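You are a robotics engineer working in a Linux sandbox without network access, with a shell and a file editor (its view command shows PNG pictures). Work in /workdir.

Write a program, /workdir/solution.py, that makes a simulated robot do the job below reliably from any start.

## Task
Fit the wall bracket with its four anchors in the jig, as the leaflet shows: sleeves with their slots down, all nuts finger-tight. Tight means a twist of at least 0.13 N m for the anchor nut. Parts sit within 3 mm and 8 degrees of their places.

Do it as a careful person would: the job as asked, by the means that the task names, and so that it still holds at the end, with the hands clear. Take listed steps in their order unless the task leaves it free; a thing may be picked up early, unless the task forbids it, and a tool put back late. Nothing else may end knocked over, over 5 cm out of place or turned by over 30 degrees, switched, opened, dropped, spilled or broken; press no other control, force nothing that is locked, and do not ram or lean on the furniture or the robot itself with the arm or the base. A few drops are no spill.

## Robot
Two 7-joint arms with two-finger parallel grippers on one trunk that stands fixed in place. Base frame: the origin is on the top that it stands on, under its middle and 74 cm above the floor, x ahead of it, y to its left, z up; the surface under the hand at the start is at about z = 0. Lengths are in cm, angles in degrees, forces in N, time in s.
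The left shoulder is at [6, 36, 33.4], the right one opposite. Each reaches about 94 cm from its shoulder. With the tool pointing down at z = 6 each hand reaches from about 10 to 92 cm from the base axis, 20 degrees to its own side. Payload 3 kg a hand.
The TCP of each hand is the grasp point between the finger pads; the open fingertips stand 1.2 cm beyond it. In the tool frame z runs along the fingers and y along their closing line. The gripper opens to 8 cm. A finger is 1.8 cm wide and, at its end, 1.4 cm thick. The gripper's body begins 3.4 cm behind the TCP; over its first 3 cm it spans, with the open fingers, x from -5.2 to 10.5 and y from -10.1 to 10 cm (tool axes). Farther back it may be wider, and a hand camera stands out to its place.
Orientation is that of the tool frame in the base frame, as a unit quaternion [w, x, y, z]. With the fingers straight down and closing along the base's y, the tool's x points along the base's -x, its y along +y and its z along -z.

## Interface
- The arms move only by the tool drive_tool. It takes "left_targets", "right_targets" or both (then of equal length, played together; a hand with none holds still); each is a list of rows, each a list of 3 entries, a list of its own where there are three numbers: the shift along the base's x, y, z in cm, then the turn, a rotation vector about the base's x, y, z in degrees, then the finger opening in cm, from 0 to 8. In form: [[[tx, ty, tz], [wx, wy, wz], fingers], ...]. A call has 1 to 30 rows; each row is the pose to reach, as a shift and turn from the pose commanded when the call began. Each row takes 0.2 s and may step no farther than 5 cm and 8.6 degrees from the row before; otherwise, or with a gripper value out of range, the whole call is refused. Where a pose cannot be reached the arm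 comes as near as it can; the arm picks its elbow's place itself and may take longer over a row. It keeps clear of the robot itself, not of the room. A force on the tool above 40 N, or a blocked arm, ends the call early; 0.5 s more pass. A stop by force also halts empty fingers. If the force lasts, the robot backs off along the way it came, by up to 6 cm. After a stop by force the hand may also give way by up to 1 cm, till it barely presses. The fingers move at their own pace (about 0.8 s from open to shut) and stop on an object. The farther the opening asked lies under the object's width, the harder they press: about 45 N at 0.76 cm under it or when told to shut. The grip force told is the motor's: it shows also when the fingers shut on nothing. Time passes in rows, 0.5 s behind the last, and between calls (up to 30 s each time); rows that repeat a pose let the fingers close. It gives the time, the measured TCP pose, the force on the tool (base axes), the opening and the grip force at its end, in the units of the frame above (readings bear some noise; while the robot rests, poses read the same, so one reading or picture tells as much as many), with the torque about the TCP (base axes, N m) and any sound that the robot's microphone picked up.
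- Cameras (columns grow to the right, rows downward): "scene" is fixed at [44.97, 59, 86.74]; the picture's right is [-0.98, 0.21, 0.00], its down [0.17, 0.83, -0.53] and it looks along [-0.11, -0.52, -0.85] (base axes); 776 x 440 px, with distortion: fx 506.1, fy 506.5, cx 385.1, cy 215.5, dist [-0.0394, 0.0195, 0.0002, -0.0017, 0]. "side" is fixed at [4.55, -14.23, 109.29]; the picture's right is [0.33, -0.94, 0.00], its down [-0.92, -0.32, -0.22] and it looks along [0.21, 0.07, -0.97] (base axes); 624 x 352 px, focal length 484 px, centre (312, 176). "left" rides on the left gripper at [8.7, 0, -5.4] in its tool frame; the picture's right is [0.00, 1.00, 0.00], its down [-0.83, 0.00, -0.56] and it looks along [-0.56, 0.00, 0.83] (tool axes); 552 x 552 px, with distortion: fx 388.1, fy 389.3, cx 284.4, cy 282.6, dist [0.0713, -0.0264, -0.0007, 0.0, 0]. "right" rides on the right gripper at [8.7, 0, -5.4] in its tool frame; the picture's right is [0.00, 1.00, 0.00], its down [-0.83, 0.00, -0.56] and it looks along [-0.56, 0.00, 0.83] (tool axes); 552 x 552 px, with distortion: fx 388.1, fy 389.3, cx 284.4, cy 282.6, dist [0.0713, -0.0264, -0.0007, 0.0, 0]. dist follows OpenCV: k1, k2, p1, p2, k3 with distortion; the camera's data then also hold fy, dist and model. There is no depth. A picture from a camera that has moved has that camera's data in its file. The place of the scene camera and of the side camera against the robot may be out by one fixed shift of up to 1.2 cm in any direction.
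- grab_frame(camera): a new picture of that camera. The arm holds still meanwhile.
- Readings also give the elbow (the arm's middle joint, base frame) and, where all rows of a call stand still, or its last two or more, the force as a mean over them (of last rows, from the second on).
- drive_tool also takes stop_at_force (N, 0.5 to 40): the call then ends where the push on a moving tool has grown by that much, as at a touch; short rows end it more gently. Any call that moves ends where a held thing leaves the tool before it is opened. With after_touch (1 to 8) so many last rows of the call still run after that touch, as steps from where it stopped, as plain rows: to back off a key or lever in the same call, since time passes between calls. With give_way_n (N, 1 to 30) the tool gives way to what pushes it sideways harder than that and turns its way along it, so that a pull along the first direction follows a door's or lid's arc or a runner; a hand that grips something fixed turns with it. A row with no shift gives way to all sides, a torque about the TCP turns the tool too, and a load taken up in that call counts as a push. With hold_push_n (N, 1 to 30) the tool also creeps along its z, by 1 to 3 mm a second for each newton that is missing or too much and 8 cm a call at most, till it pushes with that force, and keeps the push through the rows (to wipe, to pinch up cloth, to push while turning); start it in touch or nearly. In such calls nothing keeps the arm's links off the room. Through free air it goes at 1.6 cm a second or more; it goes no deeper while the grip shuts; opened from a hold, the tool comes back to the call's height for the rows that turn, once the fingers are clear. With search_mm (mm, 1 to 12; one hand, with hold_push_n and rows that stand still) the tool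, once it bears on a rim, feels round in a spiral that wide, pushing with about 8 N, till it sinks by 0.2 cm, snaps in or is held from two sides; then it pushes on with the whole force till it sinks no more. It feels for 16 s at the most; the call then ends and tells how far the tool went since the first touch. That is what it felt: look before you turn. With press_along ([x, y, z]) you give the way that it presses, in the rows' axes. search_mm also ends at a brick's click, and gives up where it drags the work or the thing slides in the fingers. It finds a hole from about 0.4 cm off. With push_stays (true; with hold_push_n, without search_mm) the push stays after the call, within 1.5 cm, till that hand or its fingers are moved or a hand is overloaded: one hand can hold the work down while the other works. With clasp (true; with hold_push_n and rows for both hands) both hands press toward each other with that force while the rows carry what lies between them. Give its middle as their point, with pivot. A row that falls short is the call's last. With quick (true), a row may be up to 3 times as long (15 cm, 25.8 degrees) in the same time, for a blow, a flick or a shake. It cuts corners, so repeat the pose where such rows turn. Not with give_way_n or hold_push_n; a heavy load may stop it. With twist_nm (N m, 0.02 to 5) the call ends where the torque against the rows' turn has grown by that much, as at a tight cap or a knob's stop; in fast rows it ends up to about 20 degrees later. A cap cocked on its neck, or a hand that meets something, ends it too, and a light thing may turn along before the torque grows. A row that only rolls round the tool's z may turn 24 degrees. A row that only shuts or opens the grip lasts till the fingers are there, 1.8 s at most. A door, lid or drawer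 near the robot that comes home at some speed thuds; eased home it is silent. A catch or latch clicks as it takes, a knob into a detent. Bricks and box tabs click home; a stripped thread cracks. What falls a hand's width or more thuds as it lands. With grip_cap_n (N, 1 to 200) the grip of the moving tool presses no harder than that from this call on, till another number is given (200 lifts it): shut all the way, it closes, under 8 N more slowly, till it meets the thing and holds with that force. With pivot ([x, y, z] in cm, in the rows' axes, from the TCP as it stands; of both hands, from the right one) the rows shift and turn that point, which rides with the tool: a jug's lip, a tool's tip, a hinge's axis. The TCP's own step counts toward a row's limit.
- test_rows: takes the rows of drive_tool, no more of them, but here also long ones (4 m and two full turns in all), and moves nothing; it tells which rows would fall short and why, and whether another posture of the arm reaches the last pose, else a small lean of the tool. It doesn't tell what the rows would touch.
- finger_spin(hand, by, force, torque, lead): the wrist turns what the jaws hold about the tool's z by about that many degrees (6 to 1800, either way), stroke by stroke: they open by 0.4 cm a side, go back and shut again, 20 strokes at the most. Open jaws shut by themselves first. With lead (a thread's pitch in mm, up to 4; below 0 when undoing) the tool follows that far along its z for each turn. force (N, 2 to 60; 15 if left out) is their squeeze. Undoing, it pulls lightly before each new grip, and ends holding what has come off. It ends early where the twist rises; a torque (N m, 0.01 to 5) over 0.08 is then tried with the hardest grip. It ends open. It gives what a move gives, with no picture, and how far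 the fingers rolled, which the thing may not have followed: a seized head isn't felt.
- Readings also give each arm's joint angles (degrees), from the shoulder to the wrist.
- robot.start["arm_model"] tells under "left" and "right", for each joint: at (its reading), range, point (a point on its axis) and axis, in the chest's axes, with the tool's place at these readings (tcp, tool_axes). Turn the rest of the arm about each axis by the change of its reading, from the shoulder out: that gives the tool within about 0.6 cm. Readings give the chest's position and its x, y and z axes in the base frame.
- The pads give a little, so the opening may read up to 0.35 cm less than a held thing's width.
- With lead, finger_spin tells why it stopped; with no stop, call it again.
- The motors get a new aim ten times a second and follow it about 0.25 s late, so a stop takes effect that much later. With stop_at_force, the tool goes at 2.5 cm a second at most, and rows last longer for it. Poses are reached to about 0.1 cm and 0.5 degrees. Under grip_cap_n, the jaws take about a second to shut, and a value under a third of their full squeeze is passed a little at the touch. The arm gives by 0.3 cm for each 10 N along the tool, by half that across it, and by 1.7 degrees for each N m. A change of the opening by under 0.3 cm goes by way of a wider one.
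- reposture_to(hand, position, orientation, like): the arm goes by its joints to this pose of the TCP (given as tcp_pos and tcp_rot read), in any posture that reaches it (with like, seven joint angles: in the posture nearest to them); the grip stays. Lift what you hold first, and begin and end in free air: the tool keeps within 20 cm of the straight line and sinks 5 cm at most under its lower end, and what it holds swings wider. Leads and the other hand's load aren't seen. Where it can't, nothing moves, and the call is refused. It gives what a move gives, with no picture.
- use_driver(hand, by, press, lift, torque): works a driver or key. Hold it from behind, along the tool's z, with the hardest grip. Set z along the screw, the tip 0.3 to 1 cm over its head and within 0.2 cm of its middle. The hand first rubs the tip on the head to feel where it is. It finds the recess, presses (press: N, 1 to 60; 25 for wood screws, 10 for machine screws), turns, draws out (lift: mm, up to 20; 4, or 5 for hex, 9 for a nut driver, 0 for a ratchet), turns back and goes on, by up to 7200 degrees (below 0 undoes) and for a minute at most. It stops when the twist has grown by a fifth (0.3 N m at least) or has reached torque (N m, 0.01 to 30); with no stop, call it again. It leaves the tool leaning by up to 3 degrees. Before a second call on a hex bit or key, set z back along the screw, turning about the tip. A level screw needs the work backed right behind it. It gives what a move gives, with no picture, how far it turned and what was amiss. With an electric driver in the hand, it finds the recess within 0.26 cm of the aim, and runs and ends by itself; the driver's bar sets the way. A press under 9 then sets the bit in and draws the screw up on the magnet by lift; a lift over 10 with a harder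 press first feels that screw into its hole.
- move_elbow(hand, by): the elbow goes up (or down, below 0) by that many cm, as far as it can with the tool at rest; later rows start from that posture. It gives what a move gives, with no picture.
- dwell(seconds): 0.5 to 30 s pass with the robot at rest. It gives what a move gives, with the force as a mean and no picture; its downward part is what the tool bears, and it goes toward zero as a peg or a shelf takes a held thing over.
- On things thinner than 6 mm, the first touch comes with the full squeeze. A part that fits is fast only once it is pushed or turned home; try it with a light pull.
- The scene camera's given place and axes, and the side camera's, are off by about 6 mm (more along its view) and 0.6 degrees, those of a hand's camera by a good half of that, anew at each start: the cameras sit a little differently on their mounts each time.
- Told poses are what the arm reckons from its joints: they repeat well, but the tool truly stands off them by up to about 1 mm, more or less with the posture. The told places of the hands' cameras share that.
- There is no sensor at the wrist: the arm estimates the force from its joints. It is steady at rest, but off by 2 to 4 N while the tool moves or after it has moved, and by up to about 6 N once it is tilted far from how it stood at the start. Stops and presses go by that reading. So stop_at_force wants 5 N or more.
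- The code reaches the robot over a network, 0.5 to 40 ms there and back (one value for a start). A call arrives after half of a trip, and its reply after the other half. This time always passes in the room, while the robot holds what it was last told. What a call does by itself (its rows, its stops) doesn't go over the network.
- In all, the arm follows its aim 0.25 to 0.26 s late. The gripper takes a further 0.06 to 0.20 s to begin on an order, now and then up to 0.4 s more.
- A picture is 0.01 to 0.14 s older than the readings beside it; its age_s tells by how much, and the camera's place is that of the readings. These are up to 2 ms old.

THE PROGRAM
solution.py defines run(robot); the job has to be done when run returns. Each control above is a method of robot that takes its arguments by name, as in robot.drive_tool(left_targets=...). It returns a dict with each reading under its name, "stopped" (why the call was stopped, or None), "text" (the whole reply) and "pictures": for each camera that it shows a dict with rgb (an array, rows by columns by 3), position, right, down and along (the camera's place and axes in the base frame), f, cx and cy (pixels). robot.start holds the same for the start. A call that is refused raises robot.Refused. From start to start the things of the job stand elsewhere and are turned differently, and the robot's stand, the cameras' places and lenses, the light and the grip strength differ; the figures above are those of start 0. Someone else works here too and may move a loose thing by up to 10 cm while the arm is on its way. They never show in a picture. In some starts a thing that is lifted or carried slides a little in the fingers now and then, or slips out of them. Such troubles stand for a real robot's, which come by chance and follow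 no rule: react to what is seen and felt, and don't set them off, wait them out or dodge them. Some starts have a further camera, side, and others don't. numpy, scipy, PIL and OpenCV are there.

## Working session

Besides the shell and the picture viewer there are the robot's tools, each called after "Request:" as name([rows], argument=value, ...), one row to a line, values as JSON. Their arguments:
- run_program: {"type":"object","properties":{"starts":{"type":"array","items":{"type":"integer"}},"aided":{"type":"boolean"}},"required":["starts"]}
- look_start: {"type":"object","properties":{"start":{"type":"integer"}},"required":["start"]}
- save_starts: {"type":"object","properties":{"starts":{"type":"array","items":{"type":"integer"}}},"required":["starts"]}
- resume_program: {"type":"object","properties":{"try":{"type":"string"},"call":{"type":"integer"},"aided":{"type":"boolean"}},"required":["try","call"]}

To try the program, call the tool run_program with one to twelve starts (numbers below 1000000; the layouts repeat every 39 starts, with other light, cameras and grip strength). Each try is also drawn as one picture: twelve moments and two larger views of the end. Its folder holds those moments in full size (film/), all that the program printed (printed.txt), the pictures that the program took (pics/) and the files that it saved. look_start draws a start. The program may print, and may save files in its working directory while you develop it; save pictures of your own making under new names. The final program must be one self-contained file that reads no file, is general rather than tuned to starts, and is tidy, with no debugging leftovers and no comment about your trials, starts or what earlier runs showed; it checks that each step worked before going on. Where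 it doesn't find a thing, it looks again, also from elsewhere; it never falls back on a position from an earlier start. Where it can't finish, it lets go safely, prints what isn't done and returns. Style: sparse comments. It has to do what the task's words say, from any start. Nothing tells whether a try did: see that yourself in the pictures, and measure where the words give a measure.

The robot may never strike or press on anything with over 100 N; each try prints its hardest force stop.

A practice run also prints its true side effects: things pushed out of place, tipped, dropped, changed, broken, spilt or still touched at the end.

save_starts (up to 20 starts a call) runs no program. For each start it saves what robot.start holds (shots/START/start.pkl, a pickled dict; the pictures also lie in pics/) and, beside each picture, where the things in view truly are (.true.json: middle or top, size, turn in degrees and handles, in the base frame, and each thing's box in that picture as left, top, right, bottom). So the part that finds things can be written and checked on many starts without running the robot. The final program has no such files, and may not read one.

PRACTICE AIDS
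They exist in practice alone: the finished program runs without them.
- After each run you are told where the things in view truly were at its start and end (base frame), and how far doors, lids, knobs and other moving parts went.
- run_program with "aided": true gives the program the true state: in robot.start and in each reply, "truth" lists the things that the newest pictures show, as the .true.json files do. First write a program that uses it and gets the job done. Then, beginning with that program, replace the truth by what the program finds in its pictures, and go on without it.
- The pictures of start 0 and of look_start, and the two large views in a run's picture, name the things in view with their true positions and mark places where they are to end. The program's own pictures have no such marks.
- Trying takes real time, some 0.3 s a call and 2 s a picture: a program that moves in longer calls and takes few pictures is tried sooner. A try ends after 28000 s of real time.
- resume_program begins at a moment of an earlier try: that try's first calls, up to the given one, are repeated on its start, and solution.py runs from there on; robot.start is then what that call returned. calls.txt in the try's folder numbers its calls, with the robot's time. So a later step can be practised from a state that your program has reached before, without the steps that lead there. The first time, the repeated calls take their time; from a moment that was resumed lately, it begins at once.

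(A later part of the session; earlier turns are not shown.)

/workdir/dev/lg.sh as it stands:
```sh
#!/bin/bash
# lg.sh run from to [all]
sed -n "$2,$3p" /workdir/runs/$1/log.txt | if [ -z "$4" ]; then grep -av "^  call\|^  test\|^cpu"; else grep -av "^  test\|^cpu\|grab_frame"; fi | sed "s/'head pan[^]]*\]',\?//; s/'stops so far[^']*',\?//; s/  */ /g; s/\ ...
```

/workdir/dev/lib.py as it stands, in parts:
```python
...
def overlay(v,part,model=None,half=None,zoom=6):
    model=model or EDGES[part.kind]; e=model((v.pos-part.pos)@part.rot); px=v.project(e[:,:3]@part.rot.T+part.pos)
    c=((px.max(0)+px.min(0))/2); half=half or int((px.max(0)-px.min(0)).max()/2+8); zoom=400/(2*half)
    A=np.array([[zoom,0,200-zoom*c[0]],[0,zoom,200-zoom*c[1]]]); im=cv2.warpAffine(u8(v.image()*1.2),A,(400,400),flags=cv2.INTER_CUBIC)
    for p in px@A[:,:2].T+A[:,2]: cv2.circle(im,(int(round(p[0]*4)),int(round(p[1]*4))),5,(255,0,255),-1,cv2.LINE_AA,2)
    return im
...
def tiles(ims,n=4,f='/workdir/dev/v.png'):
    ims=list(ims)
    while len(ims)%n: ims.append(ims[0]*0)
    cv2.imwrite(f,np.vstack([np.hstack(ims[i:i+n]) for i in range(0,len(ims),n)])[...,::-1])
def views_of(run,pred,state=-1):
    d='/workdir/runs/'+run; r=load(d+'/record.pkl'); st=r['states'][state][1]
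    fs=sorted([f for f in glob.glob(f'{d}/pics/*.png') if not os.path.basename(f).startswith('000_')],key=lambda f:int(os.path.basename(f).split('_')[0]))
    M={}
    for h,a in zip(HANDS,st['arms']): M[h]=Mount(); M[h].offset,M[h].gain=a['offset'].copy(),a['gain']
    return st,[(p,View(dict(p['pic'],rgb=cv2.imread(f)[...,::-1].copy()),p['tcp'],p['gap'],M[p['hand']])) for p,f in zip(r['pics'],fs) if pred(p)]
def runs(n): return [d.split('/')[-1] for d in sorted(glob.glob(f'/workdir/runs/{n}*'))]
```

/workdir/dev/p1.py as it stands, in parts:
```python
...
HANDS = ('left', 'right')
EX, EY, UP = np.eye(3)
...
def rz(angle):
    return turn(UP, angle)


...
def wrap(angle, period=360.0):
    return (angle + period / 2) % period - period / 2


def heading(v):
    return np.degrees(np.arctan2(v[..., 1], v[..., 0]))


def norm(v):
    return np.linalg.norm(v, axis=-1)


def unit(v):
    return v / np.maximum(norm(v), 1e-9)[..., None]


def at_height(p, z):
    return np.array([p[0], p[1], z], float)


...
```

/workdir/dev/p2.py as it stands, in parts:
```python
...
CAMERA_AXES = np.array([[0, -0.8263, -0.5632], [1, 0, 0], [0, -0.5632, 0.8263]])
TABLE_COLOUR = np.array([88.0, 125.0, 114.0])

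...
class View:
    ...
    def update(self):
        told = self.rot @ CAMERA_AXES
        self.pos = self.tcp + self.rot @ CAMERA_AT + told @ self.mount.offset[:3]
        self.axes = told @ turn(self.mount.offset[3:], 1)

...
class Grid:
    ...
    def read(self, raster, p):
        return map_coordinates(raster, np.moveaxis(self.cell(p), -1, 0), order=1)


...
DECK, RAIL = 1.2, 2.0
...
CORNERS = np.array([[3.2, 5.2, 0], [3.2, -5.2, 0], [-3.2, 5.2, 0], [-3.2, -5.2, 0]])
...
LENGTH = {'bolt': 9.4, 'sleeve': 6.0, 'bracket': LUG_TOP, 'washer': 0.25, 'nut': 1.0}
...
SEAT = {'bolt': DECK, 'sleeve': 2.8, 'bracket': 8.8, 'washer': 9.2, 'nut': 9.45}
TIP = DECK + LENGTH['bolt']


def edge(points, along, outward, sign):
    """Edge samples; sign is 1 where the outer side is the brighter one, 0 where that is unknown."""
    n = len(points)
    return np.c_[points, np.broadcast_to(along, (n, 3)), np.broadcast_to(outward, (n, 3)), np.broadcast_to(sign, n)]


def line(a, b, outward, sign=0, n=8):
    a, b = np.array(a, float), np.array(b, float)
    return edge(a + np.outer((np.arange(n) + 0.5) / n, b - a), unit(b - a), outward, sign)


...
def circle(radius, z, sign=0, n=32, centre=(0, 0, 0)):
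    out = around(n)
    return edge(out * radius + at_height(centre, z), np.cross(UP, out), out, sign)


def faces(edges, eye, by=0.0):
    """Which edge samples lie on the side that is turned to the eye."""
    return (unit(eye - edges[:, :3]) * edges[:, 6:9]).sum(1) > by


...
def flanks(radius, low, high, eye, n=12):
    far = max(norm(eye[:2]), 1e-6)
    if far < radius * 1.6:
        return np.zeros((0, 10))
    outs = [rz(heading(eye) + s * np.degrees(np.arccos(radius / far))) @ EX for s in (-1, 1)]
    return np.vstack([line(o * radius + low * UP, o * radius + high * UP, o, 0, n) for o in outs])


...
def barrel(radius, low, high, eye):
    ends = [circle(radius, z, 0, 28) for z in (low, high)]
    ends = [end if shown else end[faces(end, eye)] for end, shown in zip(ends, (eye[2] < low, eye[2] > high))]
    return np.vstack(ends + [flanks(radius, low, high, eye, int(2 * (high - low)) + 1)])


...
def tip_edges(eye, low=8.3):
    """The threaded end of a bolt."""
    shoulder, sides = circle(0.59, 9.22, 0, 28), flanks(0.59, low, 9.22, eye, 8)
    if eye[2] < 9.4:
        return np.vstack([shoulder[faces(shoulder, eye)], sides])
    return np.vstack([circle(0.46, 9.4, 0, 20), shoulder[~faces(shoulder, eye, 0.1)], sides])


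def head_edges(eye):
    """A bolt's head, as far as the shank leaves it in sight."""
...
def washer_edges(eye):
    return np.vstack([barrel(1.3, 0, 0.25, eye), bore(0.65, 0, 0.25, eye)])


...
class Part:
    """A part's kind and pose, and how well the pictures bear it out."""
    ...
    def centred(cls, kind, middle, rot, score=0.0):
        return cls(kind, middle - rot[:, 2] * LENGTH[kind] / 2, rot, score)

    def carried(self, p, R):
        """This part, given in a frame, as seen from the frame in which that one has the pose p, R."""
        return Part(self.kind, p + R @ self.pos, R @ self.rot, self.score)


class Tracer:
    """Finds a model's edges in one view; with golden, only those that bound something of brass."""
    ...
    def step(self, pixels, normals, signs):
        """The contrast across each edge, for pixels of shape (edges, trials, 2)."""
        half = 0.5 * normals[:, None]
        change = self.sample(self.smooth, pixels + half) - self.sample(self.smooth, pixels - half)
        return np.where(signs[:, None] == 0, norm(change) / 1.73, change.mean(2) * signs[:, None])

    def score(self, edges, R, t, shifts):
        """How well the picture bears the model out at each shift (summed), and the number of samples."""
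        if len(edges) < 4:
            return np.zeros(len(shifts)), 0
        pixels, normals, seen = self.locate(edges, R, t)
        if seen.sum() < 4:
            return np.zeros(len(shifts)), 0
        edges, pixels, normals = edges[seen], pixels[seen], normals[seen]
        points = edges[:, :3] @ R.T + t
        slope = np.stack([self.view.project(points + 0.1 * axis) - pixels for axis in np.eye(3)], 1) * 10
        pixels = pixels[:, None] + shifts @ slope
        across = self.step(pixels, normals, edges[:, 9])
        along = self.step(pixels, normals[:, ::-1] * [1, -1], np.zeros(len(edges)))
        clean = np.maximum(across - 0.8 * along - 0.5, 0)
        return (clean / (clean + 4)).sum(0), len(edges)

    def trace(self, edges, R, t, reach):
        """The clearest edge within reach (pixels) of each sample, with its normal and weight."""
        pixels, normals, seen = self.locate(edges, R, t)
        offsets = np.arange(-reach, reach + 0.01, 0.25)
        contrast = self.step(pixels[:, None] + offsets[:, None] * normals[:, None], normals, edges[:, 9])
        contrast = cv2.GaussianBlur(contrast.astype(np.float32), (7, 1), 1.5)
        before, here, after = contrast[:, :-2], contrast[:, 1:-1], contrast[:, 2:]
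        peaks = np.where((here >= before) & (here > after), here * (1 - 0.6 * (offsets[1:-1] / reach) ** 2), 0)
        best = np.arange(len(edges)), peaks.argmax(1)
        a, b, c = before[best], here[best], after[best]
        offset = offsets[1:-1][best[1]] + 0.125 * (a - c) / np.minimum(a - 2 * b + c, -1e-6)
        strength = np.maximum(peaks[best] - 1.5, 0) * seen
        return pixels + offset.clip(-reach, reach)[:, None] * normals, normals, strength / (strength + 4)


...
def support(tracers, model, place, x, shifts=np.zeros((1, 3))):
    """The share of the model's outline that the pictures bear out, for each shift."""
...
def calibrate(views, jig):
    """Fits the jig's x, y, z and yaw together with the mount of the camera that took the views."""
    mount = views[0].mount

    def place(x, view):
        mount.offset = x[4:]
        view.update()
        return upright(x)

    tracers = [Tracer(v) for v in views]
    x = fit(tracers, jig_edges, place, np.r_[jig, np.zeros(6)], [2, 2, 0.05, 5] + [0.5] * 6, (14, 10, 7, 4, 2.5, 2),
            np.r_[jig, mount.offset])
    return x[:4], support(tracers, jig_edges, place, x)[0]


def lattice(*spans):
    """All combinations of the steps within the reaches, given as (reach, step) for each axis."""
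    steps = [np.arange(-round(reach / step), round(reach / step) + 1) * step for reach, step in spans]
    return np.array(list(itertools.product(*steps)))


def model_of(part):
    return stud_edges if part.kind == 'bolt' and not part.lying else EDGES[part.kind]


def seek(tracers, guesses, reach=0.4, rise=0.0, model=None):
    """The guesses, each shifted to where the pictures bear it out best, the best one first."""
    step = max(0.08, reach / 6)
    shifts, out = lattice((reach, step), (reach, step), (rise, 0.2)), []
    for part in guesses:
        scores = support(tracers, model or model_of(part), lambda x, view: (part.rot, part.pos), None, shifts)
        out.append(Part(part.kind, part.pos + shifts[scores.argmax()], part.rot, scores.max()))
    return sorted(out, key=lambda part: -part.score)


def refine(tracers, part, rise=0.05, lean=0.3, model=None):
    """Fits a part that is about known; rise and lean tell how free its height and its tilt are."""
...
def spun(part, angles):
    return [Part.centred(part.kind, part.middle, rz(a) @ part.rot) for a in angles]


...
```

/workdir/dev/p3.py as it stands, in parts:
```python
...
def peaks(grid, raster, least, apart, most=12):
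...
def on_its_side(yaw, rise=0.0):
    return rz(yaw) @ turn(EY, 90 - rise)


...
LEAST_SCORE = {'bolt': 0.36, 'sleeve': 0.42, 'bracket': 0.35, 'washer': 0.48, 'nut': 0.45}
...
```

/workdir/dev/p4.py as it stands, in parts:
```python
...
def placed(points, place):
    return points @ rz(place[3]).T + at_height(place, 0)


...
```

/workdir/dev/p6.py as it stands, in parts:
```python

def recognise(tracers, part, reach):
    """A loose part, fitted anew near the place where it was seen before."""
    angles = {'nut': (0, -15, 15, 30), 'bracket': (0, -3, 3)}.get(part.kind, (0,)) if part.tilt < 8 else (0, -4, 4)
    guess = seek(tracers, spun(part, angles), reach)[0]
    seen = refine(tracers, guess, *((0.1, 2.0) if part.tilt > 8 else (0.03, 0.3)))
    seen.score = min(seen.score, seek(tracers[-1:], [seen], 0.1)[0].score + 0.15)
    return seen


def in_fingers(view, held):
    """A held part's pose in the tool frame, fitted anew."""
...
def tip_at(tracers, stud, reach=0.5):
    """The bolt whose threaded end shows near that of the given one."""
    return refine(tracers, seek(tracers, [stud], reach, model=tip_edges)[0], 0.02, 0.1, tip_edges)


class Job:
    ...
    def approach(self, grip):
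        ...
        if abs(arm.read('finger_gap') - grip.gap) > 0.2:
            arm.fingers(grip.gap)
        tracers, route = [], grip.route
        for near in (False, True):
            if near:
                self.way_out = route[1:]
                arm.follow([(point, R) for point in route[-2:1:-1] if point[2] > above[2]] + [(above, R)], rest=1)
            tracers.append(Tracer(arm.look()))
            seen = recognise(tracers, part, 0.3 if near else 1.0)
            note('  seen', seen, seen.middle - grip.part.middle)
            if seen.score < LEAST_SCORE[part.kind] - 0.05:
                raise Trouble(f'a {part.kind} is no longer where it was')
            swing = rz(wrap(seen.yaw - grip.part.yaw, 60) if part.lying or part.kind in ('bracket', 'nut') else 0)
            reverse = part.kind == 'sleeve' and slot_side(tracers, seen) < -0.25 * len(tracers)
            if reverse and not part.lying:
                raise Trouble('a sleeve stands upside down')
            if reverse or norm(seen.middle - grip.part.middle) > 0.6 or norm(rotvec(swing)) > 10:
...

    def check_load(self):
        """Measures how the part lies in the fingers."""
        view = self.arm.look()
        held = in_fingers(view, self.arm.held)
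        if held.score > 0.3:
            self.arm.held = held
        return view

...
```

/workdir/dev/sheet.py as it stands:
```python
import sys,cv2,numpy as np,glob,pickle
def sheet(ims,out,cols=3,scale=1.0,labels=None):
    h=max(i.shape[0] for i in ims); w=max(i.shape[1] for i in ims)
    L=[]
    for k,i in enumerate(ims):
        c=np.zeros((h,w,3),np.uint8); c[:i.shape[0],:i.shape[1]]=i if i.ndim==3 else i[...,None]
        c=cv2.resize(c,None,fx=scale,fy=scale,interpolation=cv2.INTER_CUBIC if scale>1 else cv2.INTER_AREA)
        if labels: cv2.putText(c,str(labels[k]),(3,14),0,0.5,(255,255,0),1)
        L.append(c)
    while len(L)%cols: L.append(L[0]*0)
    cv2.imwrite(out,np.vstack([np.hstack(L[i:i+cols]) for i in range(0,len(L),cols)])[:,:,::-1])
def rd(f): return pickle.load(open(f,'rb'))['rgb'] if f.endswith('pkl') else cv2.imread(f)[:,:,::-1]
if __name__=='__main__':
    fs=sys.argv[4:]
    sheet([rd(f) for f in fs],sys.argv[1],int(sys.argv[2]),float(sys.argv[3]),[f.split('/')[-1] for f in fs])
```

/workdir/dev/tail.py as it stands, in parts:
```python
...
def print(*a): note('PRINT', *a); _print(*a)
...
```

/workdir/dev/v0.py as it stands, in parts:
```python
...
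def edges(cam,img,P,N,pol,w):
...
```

```bash
cd /workdir/dev; cat > t.py <<'E'
from lib import *
import lib; lib.VERBOSE=False
ims=[]
for run in runs('018'):
    st,V=views_of(run,lambda p:p['by'][-1]=='check_load' and p['held'] and p['by'][-2]=='line_up' and p['held'][0] in('bolt',)); last=None
    for M in {id(v.mount):v.mount for p,v in V}.values(): M.offset[1]+=.06
    for p,v in V:
        v.update(); jig=st['arms'][HANDS.index(p['hand'])]['jig']; S=placed(CORNERS,jig); c=norm(S[:,:2]-p['tcp'][:2]).argmin(); kind=p['held'][0]
        if (kind,c,p['hand'])==last: continue
        last=(kind,c,p['hand'])
        h=in_fingers(v,Part(*p['held'])); w=h.carried(v.tcp,v.rot)
        T=[t for t in p['truth'] if kind in t['name'] and norm(np.array(t['centre'])-w.middle)<1.5]
        X=unit(at_height(v.rot[:,0],0)); F=np.array([X,np.cross(UP,X),UP]).T
        if T: print(run[-3:],p['call'],'pitch %3.0f'%np.degrees(np.arcsin(v.rot[2,0])),'err',(w.middle-T[0]['centre'])@F,'axis',np.degrees(w.axis@F)[:2].round(1),'true tilt',T[0]['tilt'],'yaw err %.0f'%wrap(w.yaw-T[0]['yaw'],60),'s%.2f'%h.score)
E
python3 t.py
```

```text
218 106 pitch  -0 err [-0.02  0.07  0.02] axis [1.8 0.1] true tilt 0 yaw err 0 s0.39
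218 134 pitch -20 err [-0.17 -0.04 -0.  ] axis [ 1.2 -0.1] true tilt 1 yaw err -0 s0.52
218 175 pitch -20 err [-0.05 -0.02  0.07] axis [ 0.2 -0.2] true tilt 0 yaw err 1 s0.42
218 218 pitch  30 err [ 0.01 -0.02 -0.05] axis [0.2 0.1] true tilt 0 yaw err -0 s0.61
219 126 pitch  -0 err [-0.19  0.01 -0.08] axis [ 0.2 -0.3] true tilt 0 yaw err -1 s0.44
219 149 pitch  20 err [-0.07  0.01 -0.06] axis [0.4 0. ] true tilt 0 yaw err -1 s0.57
219 180 pitch  20 err [ 0.01 -0.07  0.  ] axis [ 0.7 -0.2] true tilt 0 yaw err 3 s0.51
219 209 pitch  30 err [ 0.06  0.03 -0.12] axis [0.1 0. ] true tilt 0 yaw err -1 s0.58
220 103 pitch  -0 err [-0.08  0.06 -0.07] axis [0.7 0.3] true tilt 0 yaw err 0 s0.35
220 127 pitch  -0 err [-0.16  0.04 -0.03] axis [ 0.5 -0.2] true tilt 0 yaw err 1 s0.39
221 139 pitch   0 err [-0.06  0.11 -0.1 ] axis [ 0.4 -0. ] true tilt 0 yaw err 1 s0.35
221 165 pitch   0 err [ 0.04 -0.05 -0.03] axis [1.  0.3] true tilt 0 yaw err -2 s0.39
221 183 pitch -20 err [-0.08  0.   -0.03] axis [0.1 0.1] true tilt 0 yaw err -1 s0.45
221 210 pitch -20 err [ 0.07 -0.04  0.09] axis [0.4 0.2] true tilt 0 yaw err -3 s0.45
222 120 pitch  -0 err [-0.08  0.02 -0.11] axis [ 0.7 -0.1] true tilt 0 yaw err -0 s0.42
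222 139 pitch   0 err [-0.1   0.01 -0.17] axis [0.3 0.4] true tilt 0 yaw err -0 s0.45
222 162 pitch   0 err [-0.07  0.05 -0.09] axis [ 0.2 -0.5] true tilt 0 yaw err 1 s0.43
222 185 pitch   0 err [-0.15  0.   -0.06] axis [1.  0.1] true tilt 0 yaw err -0 s0.42
223 133 pitch  -0 err [-0.14 -0.06 -0.05] axis [ 0.4 -0. ] true tilt 0 yaw err 0 s0.39
223 245 pitch  20 err [-0.07 -0.07  0.06] axis [ 0.4 -0.1] true tilt 0 yaw err 2 s0.56
223 332 pitch  30 err [-0.05 -0.12  0.02] axis [-0.7  0. ] true tilt 0 yaw err -3 s0.53
223 478 pitch  -0 err [-0.16 -0.04 -0.04] axis [ 0.7 -0. ] true tilt 0 yaw err 0 s0.41
224 118 pitch  20 err [ 0.03  0.03 -0.04] axis [ 0.2 -0. ] true tilt 0 yaw err 1 s0.57
224 151 pitch  20 err [-0.07 -0.05 -0.03] axis [1. 0.] true tilt 0 yaw err 1 s0.62
224 179 pitch  30 err [0.03 0.04 0.03] axis [ 0.3 -0.1] true tilt 0 yaw err -0 s0.41
224 209 pitch  40 err [ 0.8  -0.02 -0.47] axis [11.4  0. ] true tilt 0 yaw err -13 s0.10
225 168 pitch  -0 err [-0.07 -0.01 -0.02] axis [ 1.  -0.2] true tilt 0 yaw err -0 s0.42
225 188 pitch   0 err [-0.09  0.09 -0.12] axis [ 0.5 -0.2] true tilt 0 yaw err -1 s0.47
225 214 pitch   0 err [-0.14 -0.03 -0.05] axis [-0.1  0.2] true tilt 1 yaw err 1 s0.45
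225 237 pitch  20 err [-0.14 -0.04 -0.07] axis [0.3 0.4] true tilt 0 yaw err 1 s0.54
226 123 pitch   0 err [ 0.04 -0.02  0.06] axis [0.5 0.4] true tilt 1 yaw err -2 s0.37
226 142 pitch -20 err [-0.08 -0.01 -0.05] axis [ 1.1 -0.3] true tilt 0 yaw err -1 s0.50
226 170 pitch -20 err [-0.1  -0.03 -0.02] axis [1.  0.1] true tilt 0 yaw err 0 s0.49
226 194 pitch -20 err [ 0.05 -0.04  0.32] axis [-1.  -0.4] true tilt 0 yaw err -2 s0.52
251 150 pitch  -0 err [-0.17  0.07 -0.01] axis [0.7 0.4] true tilt 0 yaw err -0 s0.41
251 183 pitch   0 err [-0.1   0.08  0.04] axis [0.6 0.1] true tilt 0 yaw err -3 s0.37
251 221 pitch  -0 err [-0.12  0.01 -0.02] axis [0.3 0. ] true tilt 0 yaw err -1 s0.41
251 253 pitch  40 err [ 0.16 -0.03  0.39] axis [ 1.2 -0.4] true tilt 0 yaw err 0 s0.38
252 142 pitch   0 err [-0.15  0.01 -0.05] axis [0.7 0. ] true tilt 0 yaw err 4 s0.41
252 167 pitch   0 err [-0.09  0.01  0.02] axis [ 0.7 -0.1] true tilt 1 yaw err -2 s0.38
252 204 pitch  40 err [ 0.02 -0.05  0.08] axis [0.7 0.6] true tilt 0 yaw err -1 s0.51
252 232 pitch  48 err [ 0.98  0.02 -0.36] axis [ 1.7 -0.3] true tilt 0 yaw err -9 s0.29
256 83 pitch  40 err [ 0.05  0.07 -0.03] axis [0.5 0.2] true tilt 0 yaw err 0 s0.51
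256 113 pitch -20 err [-0.13 -0.02 -0.05] axis [0.5 0.1] true tilt 0 yaw err 2 s0.47
256 146 pitch  40 err [ 0.07  0.11 -0.05] axis [ 0.6 -0.4] true tilt 1 yaw err -2 s0.48
256 207 pitch   0 err [-0.08 -0.01  0.06] axis [ 0.6 -0.1] true tilt 0 yaw err -0 s0.39
256 241 pitch  49 err [0.19 0.09 0.32] axis [0.1 0.2] true tilt 1 yaw err -3 s0.51
```

```bash
cd /workdir/dev; cat > t.py <<'E'
from lib import *
import lib; lib.VERBOSE=False
ims=[]
for run,calls in (('018_start224',(209,)),('018_start252',(232,)),('018_start223',(478,)),('018_start256',(241,)),('018_start219',(126,)),('018_start251',(253,))):
    st,V=views_of(run,lambda p:p['call'] in calls)
    for p,v in V:
        v.mount.offset[1]+=.06; v.update(); pr=Part(*p['held']).carried(v.tcp,v.rot)
        T=[t for t in p['truth'] if 'bolt' in t['name'] and norm(np.array(t['centre'])-pr.middle)<1.5][0]
        print(run,'prior',pr,'true',T['centre'],T['yaw'],T['tilt'],Part(*p['held']).pos+Part(*p['held']).axis*8.3)
        w=Part.centred('bolt',np.array(T['centre']),rz(T['yaw'])); ims.append(overlay(v,w,lambda eye:np.vstack([tip_edges(eye),head_edges(eye)])))
tiles(ims,3)
E
python3 t.py
```

```text
018_start224 prior <bolt [28.71 12.85 17.61] y-90 t0 s0.00> true [28.9, 11.8, 17.7] -139.0 0 [0.01 0.04 0.34]
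018_start252 prior <bolt [28.91 12.91 17.66] y-150 t0 s0.00> true [28.6, 12.5, 17.6] 161.0 0 [-0.04 -0.02  0.29]
018_start223 prior <bolt [28.69 12.9  17.58] y-30 t0 s0.00> true [28.8, 12.9, 17.6] 91.0 0 [-0.    0.06  0.35]
018_start256 prior <bolt [23.76 12.87 17.57] y-150 t0 s0.00> true [23.3, 12.4, 17.6] 102.0 1 [ 0.01 -0.01  0.3 ]
018_start219 prior <bolt [35.12 23.18 17.62] y-30 t0 s0.00> true [35.0, 23.2, 17.8] -83.0 0 [ 0.01 -0.02  0.21]
018_start251 prior <bolt [28.81  2.89 17.6 ] y-90 t0 s0.00> true [28.9, 2.2, 17.7] 167.0 0 [ 0.03 -0.    0.3 ]
```

View /workdir/dev/v.png

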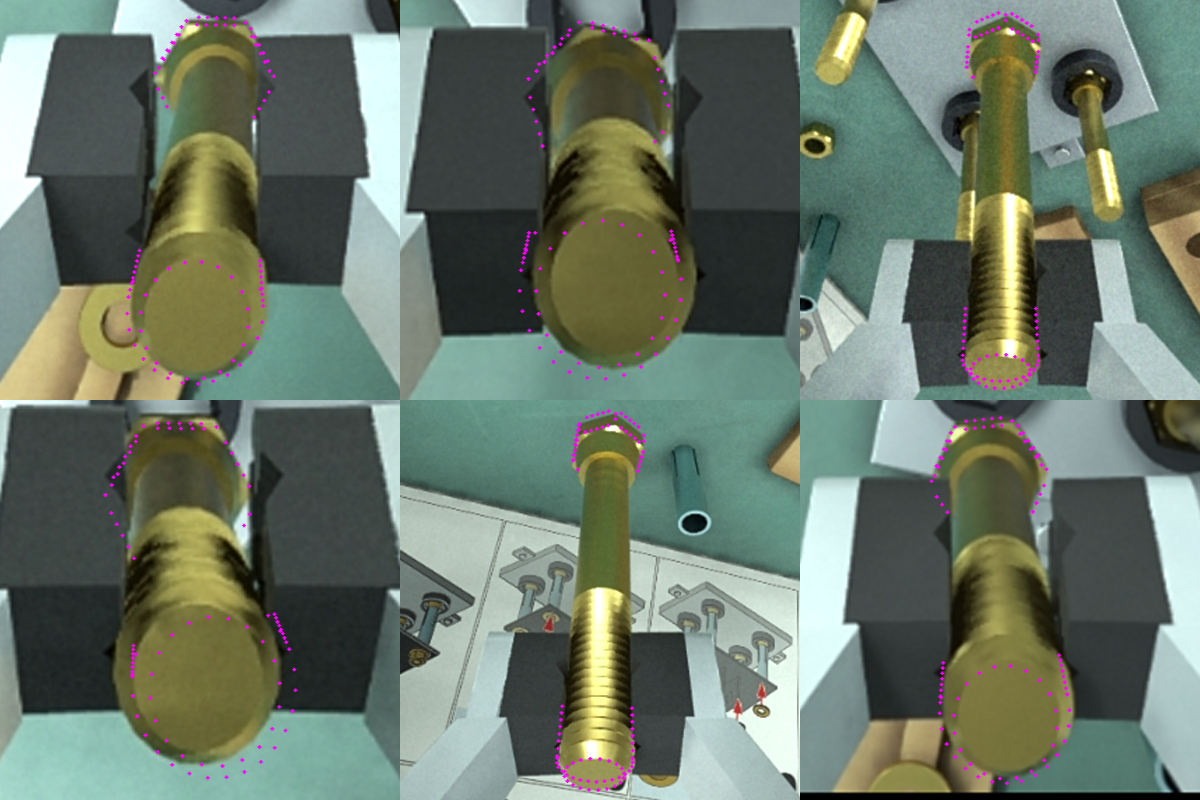

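```bash
cd /workdir/dev; N=$(grep -an "#209 " ../runs/018_start224/log.txt | head -1| cut -d: -f1); W=230 ./lg.sh 018_start224 $((N-20)) $((N+3)) all;  N=$(grep -an "#253 " ../runs/018_start251/log.txt | head -1| cut -d: -f1); W=230 ./lg.sh 018_start251 $((N-17)) $((N+3)) all
```

```text
left dr 314.7 [25.18 38.51 21.46] 2.49 0.1 [2.2, 0.2, -0.5] [-8.1 -25.9 -1.3 162.9 1.5 82.8 2.1] #197
CHECKPOINT 11 advance bolt197 clock 314.7
pick left <bolt [24.24 38.47 5.87] y0 t0 s0.49> yaw 12 pitch 40 cost 2.6 [-8.59 -27.28 -0.95 164.09 1.32 83.16 2.08]
 TRUTH bolt [25.0, 38.5, 5.9] y-49 t0
 seen <bolt [24.24 38.46 5.87] y0 t0 s0.48> [-0. -0. -0.]
left dr 316.4 [24.4 38.56 12.91] 2.49 0.0 [1.6, 1.7, -0.2] [-8. -11.3 -1.4 167. 1.4 64.5 1.8] #200
 TRUTH bolt [25.0, 38.5, 5.9] y-49 t0
 seen <bolt [23.95 38.32 5.87] y-0 t0 s0.35> [-0.29 -0.15 -0. ]
left dr 317.4 [24.16 38.33 12.27] 2.49 0.2 [0.2, 0.2, -1.7] [-7.8 -10.6 -1.3 167.8 1.9 62.7 1.4] #202
left dr 319.7 [24.17 38.39 9.71] 2.49 0.0 [0.4, 0.9, 0.3] [-7.7 -4.6 -1.4 167.6 2.1 56.8 1.1] #203
left dr 320.6 [24.17 38.39 9.71] 1.09 40.7 [0.4, 0.8, 0.4] [-7.7 -4.6 -1.4 167.6 2.2 56.8 1.1] #204
left dr 322.5 [24.14 38.33 21.42] 1.09 40.8 [0.2, -1.1, -2.7] [-7.9 -27.9 -1.4 164.5 1.3 83.4 2.4] #205
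left dr 323.2 [24.18 38.32 24.99] 1.09 41.5 [0.7, -0.8, -2.1] [-7.9 -32.5 -1.3 161.9 1.3 90.6 2.6] #206
left rp 325.5 [28.77 12.6 24.93] 1.09 40.8 [0.4, 2.8, -1.6] [48.3 -8.4 6.3 140.6 -14. 85.4 -17.7] #207
left dr 326.4 [28.71 12.62 21.46] 1.09 40.5 [-1.2, 2.2, -2.2] [47.9 -5.1 6.5 142.7 -14.6 79.9 -16.1] #208
 TRUTH bolt [28.9, 11.8, 17.7] y-139 t0
 in fingers bolt [0.08 -0. 0.94 0.01 -1.92 -0.57] 0.11 grid [-0.12 -0.06 0.88 0. -12. 10. ] 0.41
 tip 0 [-0.06 -0. 9.4 ] 0.63
 tip 1 [-0.02 0.12 9.4 ] 0.66
left dr 387.2 [23.82 39.89 21.46] 2.55 0.1 [1.3, -1.6, 0.0] [-12.2 -28. -0.2 164.5 0. 83.5 0. ] #241 
 TRUTH bolt [24.5, 40.1, 5.9] y-102 t0
 seen <bolt [23.86 39.94 5.78] y0 t0 s0.45> [0.27 0.13 -0. ]
left dr 388.6 [23.98 39.95 12.82] 2.55 0.1 [1.5, -2.5, 1.4] [-12. -11.7 -0.2 167.6 -0.3 64. -0.1] #244 
 TRUTH bolt [24.5, 40.1, 5.9] y-102 t0
 seen <bolt [23.86 39.95 5.78] y0 t0 s0.34> [0.27 0.14 -0. ]
left dr 389.6 [24.1 40.02 12.25] 2.55 0.0 [1.9, -2.0, 1.2] [-12. -10.2 -0.2 167.3 -0.4 62.7 -0.1] #246 
left dr 392.0 [24.01 39.99 9.61] 2.55 0.0 [1.8, -3.6, 0.2] [-12.1 -4.2 -0.4 167.4 -0.1 56.6 0. ] #247 
left dr 392.9 [24.01 39.99 9.61] 1.1 31.6 [1.7, -3.4, 0.6] [-12.1 -4.2 -0.4 167.4 -0.1 56.6 0. ] #248 
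left dr 394.8 [24.02 39.97 21.44] 1.1 31.9 [3.0, -2.9, -0.2] [-11.9 -27.8 -0.5 164.4 -0.2 83.2 0.2] #249 
left dr 395.6 [24.07 40.01 24.84] 1.1 32.3 [1.4, -1.6, -0.6] [-11.9 -32.1 -0.6 161.8 -0.3 90.2 0.1] #250 
left rp 398.2 [28.8 2.61 24.93] 1.1 32.1 [3.4, -1.8, -2.3] [49.1 5.5 12.3 123.7 -11.6 90. -12.2] #251 
left dr 399.2 [28.87 2.68 21.41] 1.1 31.9 [1.8, -2.1, 0.3] [48.8 8.4 12.4 125.6 -12.3 85.2 -11.5] #252 
 TRUTH bolt [28.9, 2.2, 17.7] y167 t0
 in fingers bolt [-0.04 -0.02 -0.62 0.08 -1.16 17.14] 0.33 grid [0.18 -0.06 -0.72 0. -1.5 20. ] 0.41
 tip 0 [-0.04 -0.08 9.4 ] 0.63
 tip 2 [0.03 -0.07 9.4 ] 0.69
```

```bash
cd /workdir/dev; cat > t.py <<'E'
from lib import *
import lib; lib.VERBOSE=False
ims=[]
for run,calls,est in (('018_start224',(197,199,201),(24.24,38.47)),('018_start251',(243,245),(23.86,39.94))):
    st,V=views_of(run,lambda p:p['call'] in calls)
    for p,v in V:
        T=[t for t in p['truth'] if 'bolt' in t['name'] and norm(np.array(t['centre'][:2])-est)<1.5][0]; t=[Tracer(v)]
        w=Part.centred('bolt',np.array(T['centre']),rz(T['yaw'])); e=Part('bolt',at_height(est,1.17))
        print(p['call'],v.pos,refine(t,seek(t,[w],0.15)[0]),refine(t,seek(t,[e],0.15)[0]))
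        ims+=[overlay(v,w,stud_edges,half=70),overlay(v,e,stud_edges,half=70)]
tiles(ims,4)
E
python3 t.py
```

```text
199 [22.14 38.22 30.7 ] <bolt [24.94 38.56  5.91] y-49 t0 s0.55> <bolt [24.24 38.47  5.87] y0 t0 s0.48>
201 [21.44 38.2  22.17] <bolt [24.91 38.57  5.91] y-49 t0 s0.50> <bolt [24.02 38.32  5.87] y0 t0 s0.31>
243 [20.32 38.75 31.09] <bolt [24.41 40.06  5.9 ] y-102 t0 s0.42> <bolt [23.82 39.93  5.87] y0 t0 s0.44>
245 [20.43 38.82 22.44] <bolt [24.4  40.08  5.9 ] y-102 t0 s0.43> <bolt [23.77 39.95  5.86] y0 t0 s0.22>
```

View /workdir/dev/v.png

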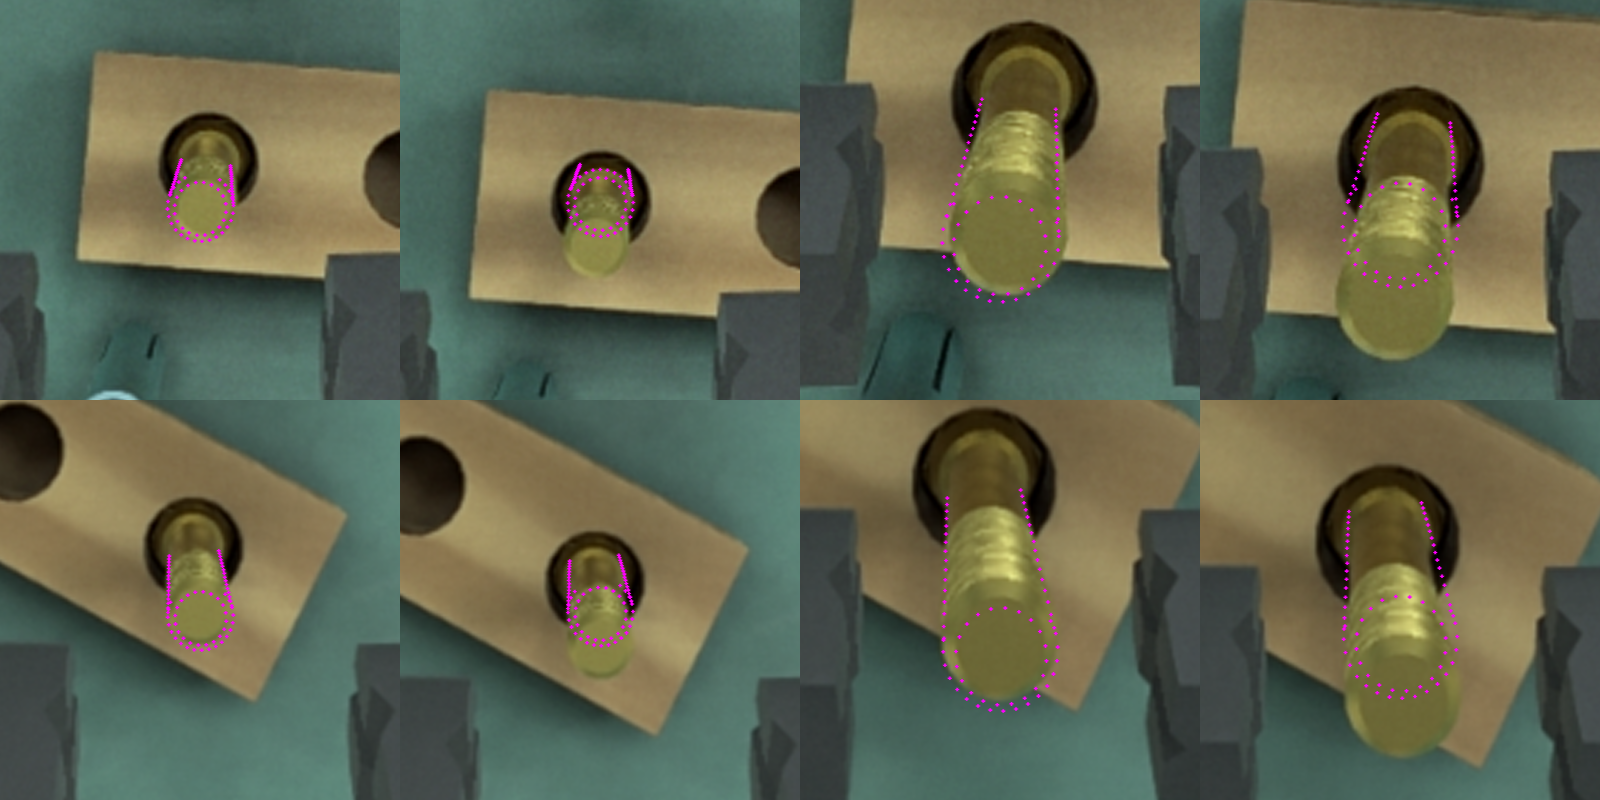

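```bash
cd /workdir/dev; python3 - <<'E'
s=open('p2.py').read()
s=s.replace('''    outs = [rz(heading(eye) + s * np.degrees(np.arccos(radius / far))) @ EX for s in (-1, 1)]
    return np.vstack([line(o * radius + low * UP, o * radius + high * UP, o, 0, n) for o in outs])''','''    outs = [rz(heading(eye) + s * np.degrees(np.arccos(radius / far))) @ EX for s in (-1, 1)]
    n = int(np.clip(2.5 * n * far / norm(eye - high * UP), 3, n))
    return np.vstack([line(o * radius + low * UP, o * radius + high * UP, o, 0, n) for o in outs])''')
s=s.replace('''def seek(tracers, guesses, reach=0.4, rise=0.0, model=None):
    """The guesses, each shifted to where the pictures bear it out best, the best one first."""
    step = max(0.08, reach / 6)
    shifts, out = lattice((reach, step), (reach, step), (rise, 0.2)), []
    for part in guesses:
        scores = support(tracers, model or model_of(part), lambda x, view: (part.rot, part.pos), None, shifts)
''','''def seek(tracers, guesses, reach=0.4, model=None, close=False):
    """The guesses, each shifted to where the pictures bear it out best, the best one first."""
    step = 0.06 if close else max(0.08, reach / 6)
    shifts, out = lattice((reach, step), (reach, step), (0, 1)), []
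    for part in guesses:
        scores = support(tracers, model or model_of(part), lambda x, view: (part.rot, part.pos), None, shifts)
        scores -= 0.08 * close * norm(shifts)
''')
s=s.replace("barrel(1.3, 0, 0.25, eye)","barrel(1.293, 0, 0.25, eye)")
s=s.replace('''            np.r_[jig, mount.offset])
    return x[:4], support(tracers, jig_edges, place, x)[0]''','''            np.r_[jig, mount.offset])
    score = support(tracers, jig_edges, place, x)[0]
    mount.offset = x[4:] + CLOSE_RANGE_TRIM
    return x[:4], score''')
s=s.replace('''TABLE_COLOUR =''','''CLOSE_RANGE_TRIM = np.array([0, 0.06, 0, 0, 0, 0])
TABLE_COLOUR =''')
open('p2.py','w').write(s)
s=open('p6.py').read()
s=s.replace("guess = seek(tracers, spun(part, angles), reach)[0]","guess = seek(tracers, spun(part, angles), 1.0, close=True)[0]").replace("def recognise(tracers, part, reach):","def recognise(tracers, part):")
s=s.replace("recognise(tracers, part, 0.3 if near else 1.0)","recognise(tracers, part)")
s=s.replace("seek(tracers, [stud], reach, model=tip_edges)[0]","seek(tracers, [stud], reach, tip_edges, close=True)[0]")
open('p6.py','w').write(s)
E
grep -n "seek(" p?.py | grep -v "def seek" | cut -c1-150; cat > t.py <<'E'
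from lib import *
import lib,re; lib.VERBOSE=False
E={}; t0=time.time()
for run in runs('018')[int(sys.argv[1])::2]:
    st,V=views_of(run,lambda p:p['by'][-1]=='approach'); V={p['call']:(p,v) for p,v in V}
    for M in {id(v.mount):v.mount for p,v in V.values()}.values(): M.offset[1]+=.06
    part=None
    for l in open(f'../runs/{run}/log.txt',errors='ignore'):
        if l.startswith('pick'):
            m=re.search(r'<(\w+) \[([^]]*)\] y(\S+) t(\S+)',l); k,c,y,t=m.group(1),np.array(m.group(2).split(),float),float(m.group(3)),float(m.group(4))
            part=Part.centred(k,c+.06*UP,on_its_side(y,90-t) if t>50 else rz(y)) if t<3 or t>80 else None; tr=[]
        if part and 'grab_frame' in l and int(re.search(r'#(\d+)',l).group(1)) in V:
            p,v=V[int(re.search(r'#(\d+)',l).group(1))]; v.update(); tr.append(Tracer(v)); part=recognise(tr,part)
            T=[t for t in p['truth'] if part.kind in t['name'] and norm(np.array(t['centre'])-part.middle)<1.5]
            if T:
                e=part.middle-T[0]['centre']; X=unit(at_height(v.rot[:,0],0))
                if len(tr)==2: E.setdefault(part.kind,[]).append([e@X,e@np.cross(UP,X),e[2],part.score])
                if norm(e[:2])>.25 or part.score<LEAST_SCORE[part.kind]: print(run[-3:],p['call'],len(tr),part,e)
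            elif part.score>LEAST_SCORE[part.kind]-.05: print(run[-3:],p['call'],len(tr),'no truth',part)
for k,x in E.items(): print(k,len(x),np.median(x,0),np.std(x,0),np.min(x,0)[3].round(2))
print(time.time()-t0)
E
python3 t.py 0 > /tmp/o1 & python3 t.py 1 > /tmp/o2; wait; cat /tmp/o1 /tmp/o2
```

```text
p3.py:197:        return refine(tracers, seek(tracers, guesses, reach)[0], **freedom)
p6.py:6:    guess = seek(tracers, spun(part, angles), 1.0, close=True)[0]
p6.py:8:    seen.score = min(seen.score, seek(tracers[-1:], [seen], 0.1)[0].score + 0.15)
p6.py:54:    return refine(tracers, seek(tracers, [stud], reach, tip_edges, close=True)[0], 0.02, 0.1, tip_edges)
p6.py:207:        part = refine(tracers, seek(tracers, guesses, 0.25)[0], 0.1, 0.5)
220 75 1 no truth <nut [32.48  4.05  1.72] y-2 t0 s0.76>
220 77 2 no truth <nut [32.47  4.04  1.72] y-2 t0 s0.74>
222 591 1 no truth <nut [11.83 -5.03  0.49] y35 t0 s0.78>
222 593 2 no truth <nut [11.76 -5.06  0.47] y38 t0 s0.70>
222 610 1 no truth <nut [ 41.94 -17.95   0.56] y30 t0 s0.77>
222 612 2 no truth <nut [ 41.88 -17.95   0.5 ] y30 t0 s0.69>
224 199 1 <bolt [24.13 38.53  5.93] y-0 t0 s0.46> [-0.87  0.03  0.03]
224 893 1 no truth <nut [ 13.59 -13.81   0.51] y20 t0 s0.78>
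224 895 2 no truth <nut [ 13.65 -13.87   0.46] y18 t0 s0.72>
224 913 1 no truth <nut [ 33.94 -13.98   0.56] y31 t0 s0.78>
224 915 2 no truth <nut [ 33.95 -13.99   0.54] y30 t0 s0.67>
226 741 1 no truth <nut [ 49.1  -15.28   0.51] y49 t0 s0.75>
226 743 2 no truth <nut [ 49.1  -15.27   0.48] y48 t0 s0.69>
252 689 1 no truth <nut [ 9.78 -4.41  0.53] y-4 t0 s0.81>
252 691 2 no truth <nut [ 9.76 -4.41  0.51] y-1 t0 s0.75>
252 708 1 no truth <nut [20.06  4.06  0.56] y-70 t0 s0.74>
252 710 2 no truth <nut [20.05  4.04  0.51] y-72 t0 s0.66>
sleeve 28 [-0.01 -0.02 -0.    0.69] [0.04 0.03 0.03 0.06] 0.53
bolt 25 [-0.    0.01 -0.01  0.56] [0.07 0.05 0.06 0.08] 0.41
bracket 5 [-0.11 -0.   -0.09  0.58] [0.03 0.03 0.03 0.04] 0.5
washer 24 [-0.03  0.01 -0.01  0.74] [0.03 0.04 0.03 0.07] 0.56
nut 21 [-0.03  0.01 -0.01  0.68] [0.06 0.04 0.03 0.03] 0.63
21.072794675827026
219 95 1 no truth <nut [23.38 19.74  0.47] y41 t0 s0.74>
219 97 2 no truth <nut [23.38 19.73  0.46] y41 t0 s0.71>
219 468 1 no truth <nut [37.96 -7.87  0.56] y0 t0 s0.78>
219 470 2 no truth <nut [37.9  -7.89  0.48] y-1 t0 s0.66>
221 456 1 <sleeve [ 38.43 -38.06   0.91] y-120 t90 s0.65> [ 0.23 -0.26  0.11]
221 458 2 <sleeve [ 38.46 -38.08   0.97] y-121 t90 s0.53> [ 0.26 -0.28  0.17]
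221 784 1 no truth <nut [13.06 -6.12  0.52] y8 t0 s0.80>
221 787 1 no truth <nut [13.06 -6.11  0.52] y47 t0 s0.81>
221 789 2 no truth <nut [13.06 -6.12  0.46] y68 t0 s0.69>
221 793 1 no truth <nut [13.01 -6.16  0.47] y68 t0 s0.79>
221 795 2 no truth <nut [13.01 -6.15  0.45] y70 t0 s0.71>
223 78 1 <nut [16.04 24.11  0.34] y42 t0 s0.72> [-0.16  0.21 -0.16]
223 261 1 <bolt [25.48 46.2   5.93] y-0 t0 s0.36> [0.08 0.1  0.03]
223 265 1 <bolt [24.75 45.77  5.93] y-0 t0 s0.39> [-0.65 -0.33  0.03]
223 354 1 <bolt [24.52 45.85  5.93] y0 t0 s0.51> [-0.88 -0.25  0.03]
223 356 2 <bolt [24.53 45.84  5.93] y0 t0 s0.41> [-0.87 -0.26  0.03]
223 816 2 <nut [33.37 -1.05  0.94] y6 t0 s0.56> [ 0.07 -0.45  0.44]
225 770 1 no truth <nut [17.88 -8.27  0.53] y46 t0 s0.74>
225 772 2 no truth <nut [17.8  -8.21  0.48] y47 t0 s0.62>
251 243 1 <bolt [23.88 39.94  5.84] y0 t0 s0.37> [-0.62 -0.16 -0.06]
251 496 1 no truth <nut [ 18.55 -20.31   0.49] y41 t0 s0.79>
251 498 2 no truth <nut [ 18.57 -20.31   0.42] y41 t0 s0.65>
251 551 1 no truth <nut [ 25.33 -13.78   1.72] y27 t0 s0.77>
251 553 2 no truth <nut [ 25.33 -13.78   1.66] y26 t0 s0.65>
251 566 1 no truth <nut [ 38.16 -13.87   0.56] y62 t0 s0.78>
251 568 2 no truth <nut [ 38.15 -13.86   0.5 ] y61 t0 s0.70>
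251 1011 1 no truth <nut [38.21 -9.87  0.52] y0 t0 s0.79>
251 1013 2 no truth <nut [38.22 -9.88  0.49] y-1 t0 s0.72>
256 231 1 <bolt [19.63 38.07  5.89] y-1 t0 s0.45> [-0.57 -0.33 -0.01]
256 233 2 <bolt [19.22 37.89  5.89] y-1 t0 s0.41> [-0.98 -0.51 -0.01]
256 516 1 no truth <nut [38.14  1.83  0.52] y25 t0 s0.78>
256 518 2 no truth <nut [38.13  1.82  0.48] y23 t0 s0.71>
nut 31 [-0.05 -0.01 -0.02  0.7 ] [0.11 0.05 0.09 0.05] 0.56
bolt 30 [ 0.    0.01 -0.02  0.54] [0.26 0.08 0.04 0.11] 0.4
sleeve 32 [ 0.02 -0.    0.03  0.66] [0.07 0.08 0.05 0.07] 0.45
bracket 6 [-0.03  0.02 -0.04  0.5 ] [0.07 0.06 0.06 0.07] 0.39
washer 24 [-0.05  0.01 -0.    0.7 ] [0.08 0.04 0.05 0.1 ] 0.49
23.544161081314087
```

```bash
cd /workdir/dev; python3 - <<'E'
s=open('p2.py').read()
s=s.replace('''def edge(points, along, outward, sign):
    """Edge samples; sign is 1 where the outer side is the brighter one, 0 where that is unknown."""''','''def edge(points, along, outward, sign):
    """Edge samples; sign is 1 where the outer side is the brighter one, 0 where that is unknown, BLANK on a plain face."""''')
s=s.replace("TIP = DECK + LENGTH['bolt']\n","TIP = DECK + LENGTH['bolt']\nBLANK = 2\n")
s=s.replace("return np.vstack([circle(0.46, 9.4, 0, 20), shoulder","face = [circle(0.46, 9.4, 0, 20), circle(0.27, 9.4, BLANK, 10), circle(0.1, 9.4, BLANK, 6)]\n    return np.vstack([*face, shoulder")
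s=s.replace("shoulder[~faces(shoulder, eye, 0.1)], sides])","shoulder[~faces(shoulder, eye, 0.1)], sides])")
s=s.replace("return np.where(signs[:, None] == 0, norm(change)","return np.where(np.abs(signs[:, None]) != 1, norm(change)")
s=s.replace('''        clean = np.maximum(across - 0.8 * along - 0.5, 0)
        return (clean / (clean + 4)).sum(0), len(edges)''','''        blank = edges[:, 9] == BLANK
        clean = np.maximum(np.where(blank[:, None], np.hypot(across, along) - 3, across - 0.8 * along - 0.5), 0)
        return np.where(blank, -1.5, 1) @ (clean / (clean + 4)), (~blank).sum()''')
s=s.replace("strength = np.maximum(peaks[best] - 1.5, 0) * seen","strength = np.maximum(peaks[best] - 1.5, 0) * seen * (edges[:, 9] != BLANK)")
open('p2.py','w').write(s)
E
sed -i "s/            elif part.score>LEAST.*//" t.py; python3 t.py 0 > /tmp/o1 & python3 t.py 1 > /tmp/o2; wait; cat /tmp/o1 /tmp/o2; cat t_sv.py | head -30
```

```text
sleeve 28 [-0.01 -0.02 -0.    0.69] [0.04 0.03 0.03 0.06] 0.53
bolt 25 [-0.    0.01 -0.01  0.55] [0.07 0.05 0.05 0.08] 0.37
bracket 5 [-0.11 -0.   -0.09  0.58] [0.03 0.03 0.03 0.04] 0.5
washer 24 [-0.03  0.01 -0.01  0.74] [0.03 0.04 0.03 0.07] 0.56
nut 21 [-0.03  0.01 -0.01  0.68] [0.06 0.04 0.03 0.03] 0.63
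15.906724691390991
221 456 1 <sleeve [ 38.43 -38.06   0.91] y-120 t90 s0.65> [ 0.23 -0.26  0.11]
221 458 2 <sleeve [ 38.46 -38.08   0.97] y-121 t90 s0.53> [ 0.26 -0.28  0.17]
223 78 1 <nut [16.04 24.11  0.34] y42 t0 s0.72> [-0.16  0.21 -0.16]
223 261 1 <bolt [25.48 46.2   5.93] y-0 t0 s0.36> [0.08 0.1  0.03]
223 265 1 <bolt [25.48 46.2   5.93] y-0 t0 s0.35> [0.08 0.1  0.03]
223 816 2 <nut [33.37 -1.05  0.94] y6 t0 s0.56> [ 0.07 -0.45  0.44]
251 243 1 <bolt [23.88 39.94  5.84] y0 t0 s0.25> [-0.62 -0.16 -0.06]
nut 31 [-0.05 -0.01 -0.02  0.7 ] [0.11 0.05 0.09 0.05] 0.56
bolt 30 [-0.01  0.01 -0.02  0.54] [0.09 0.06 0.04 0.1 ] 0.4
sleeve 32 [ 0.02 -0.    0.03  0.66] [0.07 0.08 0.05 0.07] 0.45
bracket 6 [-0.03  0.02 -0.04  0.5 ] [0.07 0.06 0.06 0.07] 0.39
washer 24 [-0.05  0.01 -0.    0.7 ] [0.08 0.04 0.05 0.1 ] 0.49
20.184855461120605
from lib import *
D=load('sites.pkl')
for run in sys.argv[1:]:
    r=load(f'../runs/{run}/record.pkl'); st=r['states'][0][1]
    V=[runview(run,i,0) for i,p in enumerate(r['pics']) if 'survey' in p['by'] and p['call']<=st['calls']]
    jig=st['jig']; t=time.time(); S=Survey(V,[-4,jig[1]-63],[66,jig[1]+63],jig,BASES); P=S.find_parts([],dict(bolt=4,sleeve=4,bracket=1,washer=4,nut=4))
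    print(run,len(P),[(p.middle,round(p.score,2)) for p in P if p.kind=='nut'],round(time.time()-t))
    if len(P)==17: D.setdefault(int(run.split('start')[1])%39,dict(jig=jig,leaflet=S.leaflet,boards=S.boards,loose=[(p.kind,p.pos,p.rot,p.score) for p in P]))
pickle.dump(D,open('sites.pkl','wb'))
```

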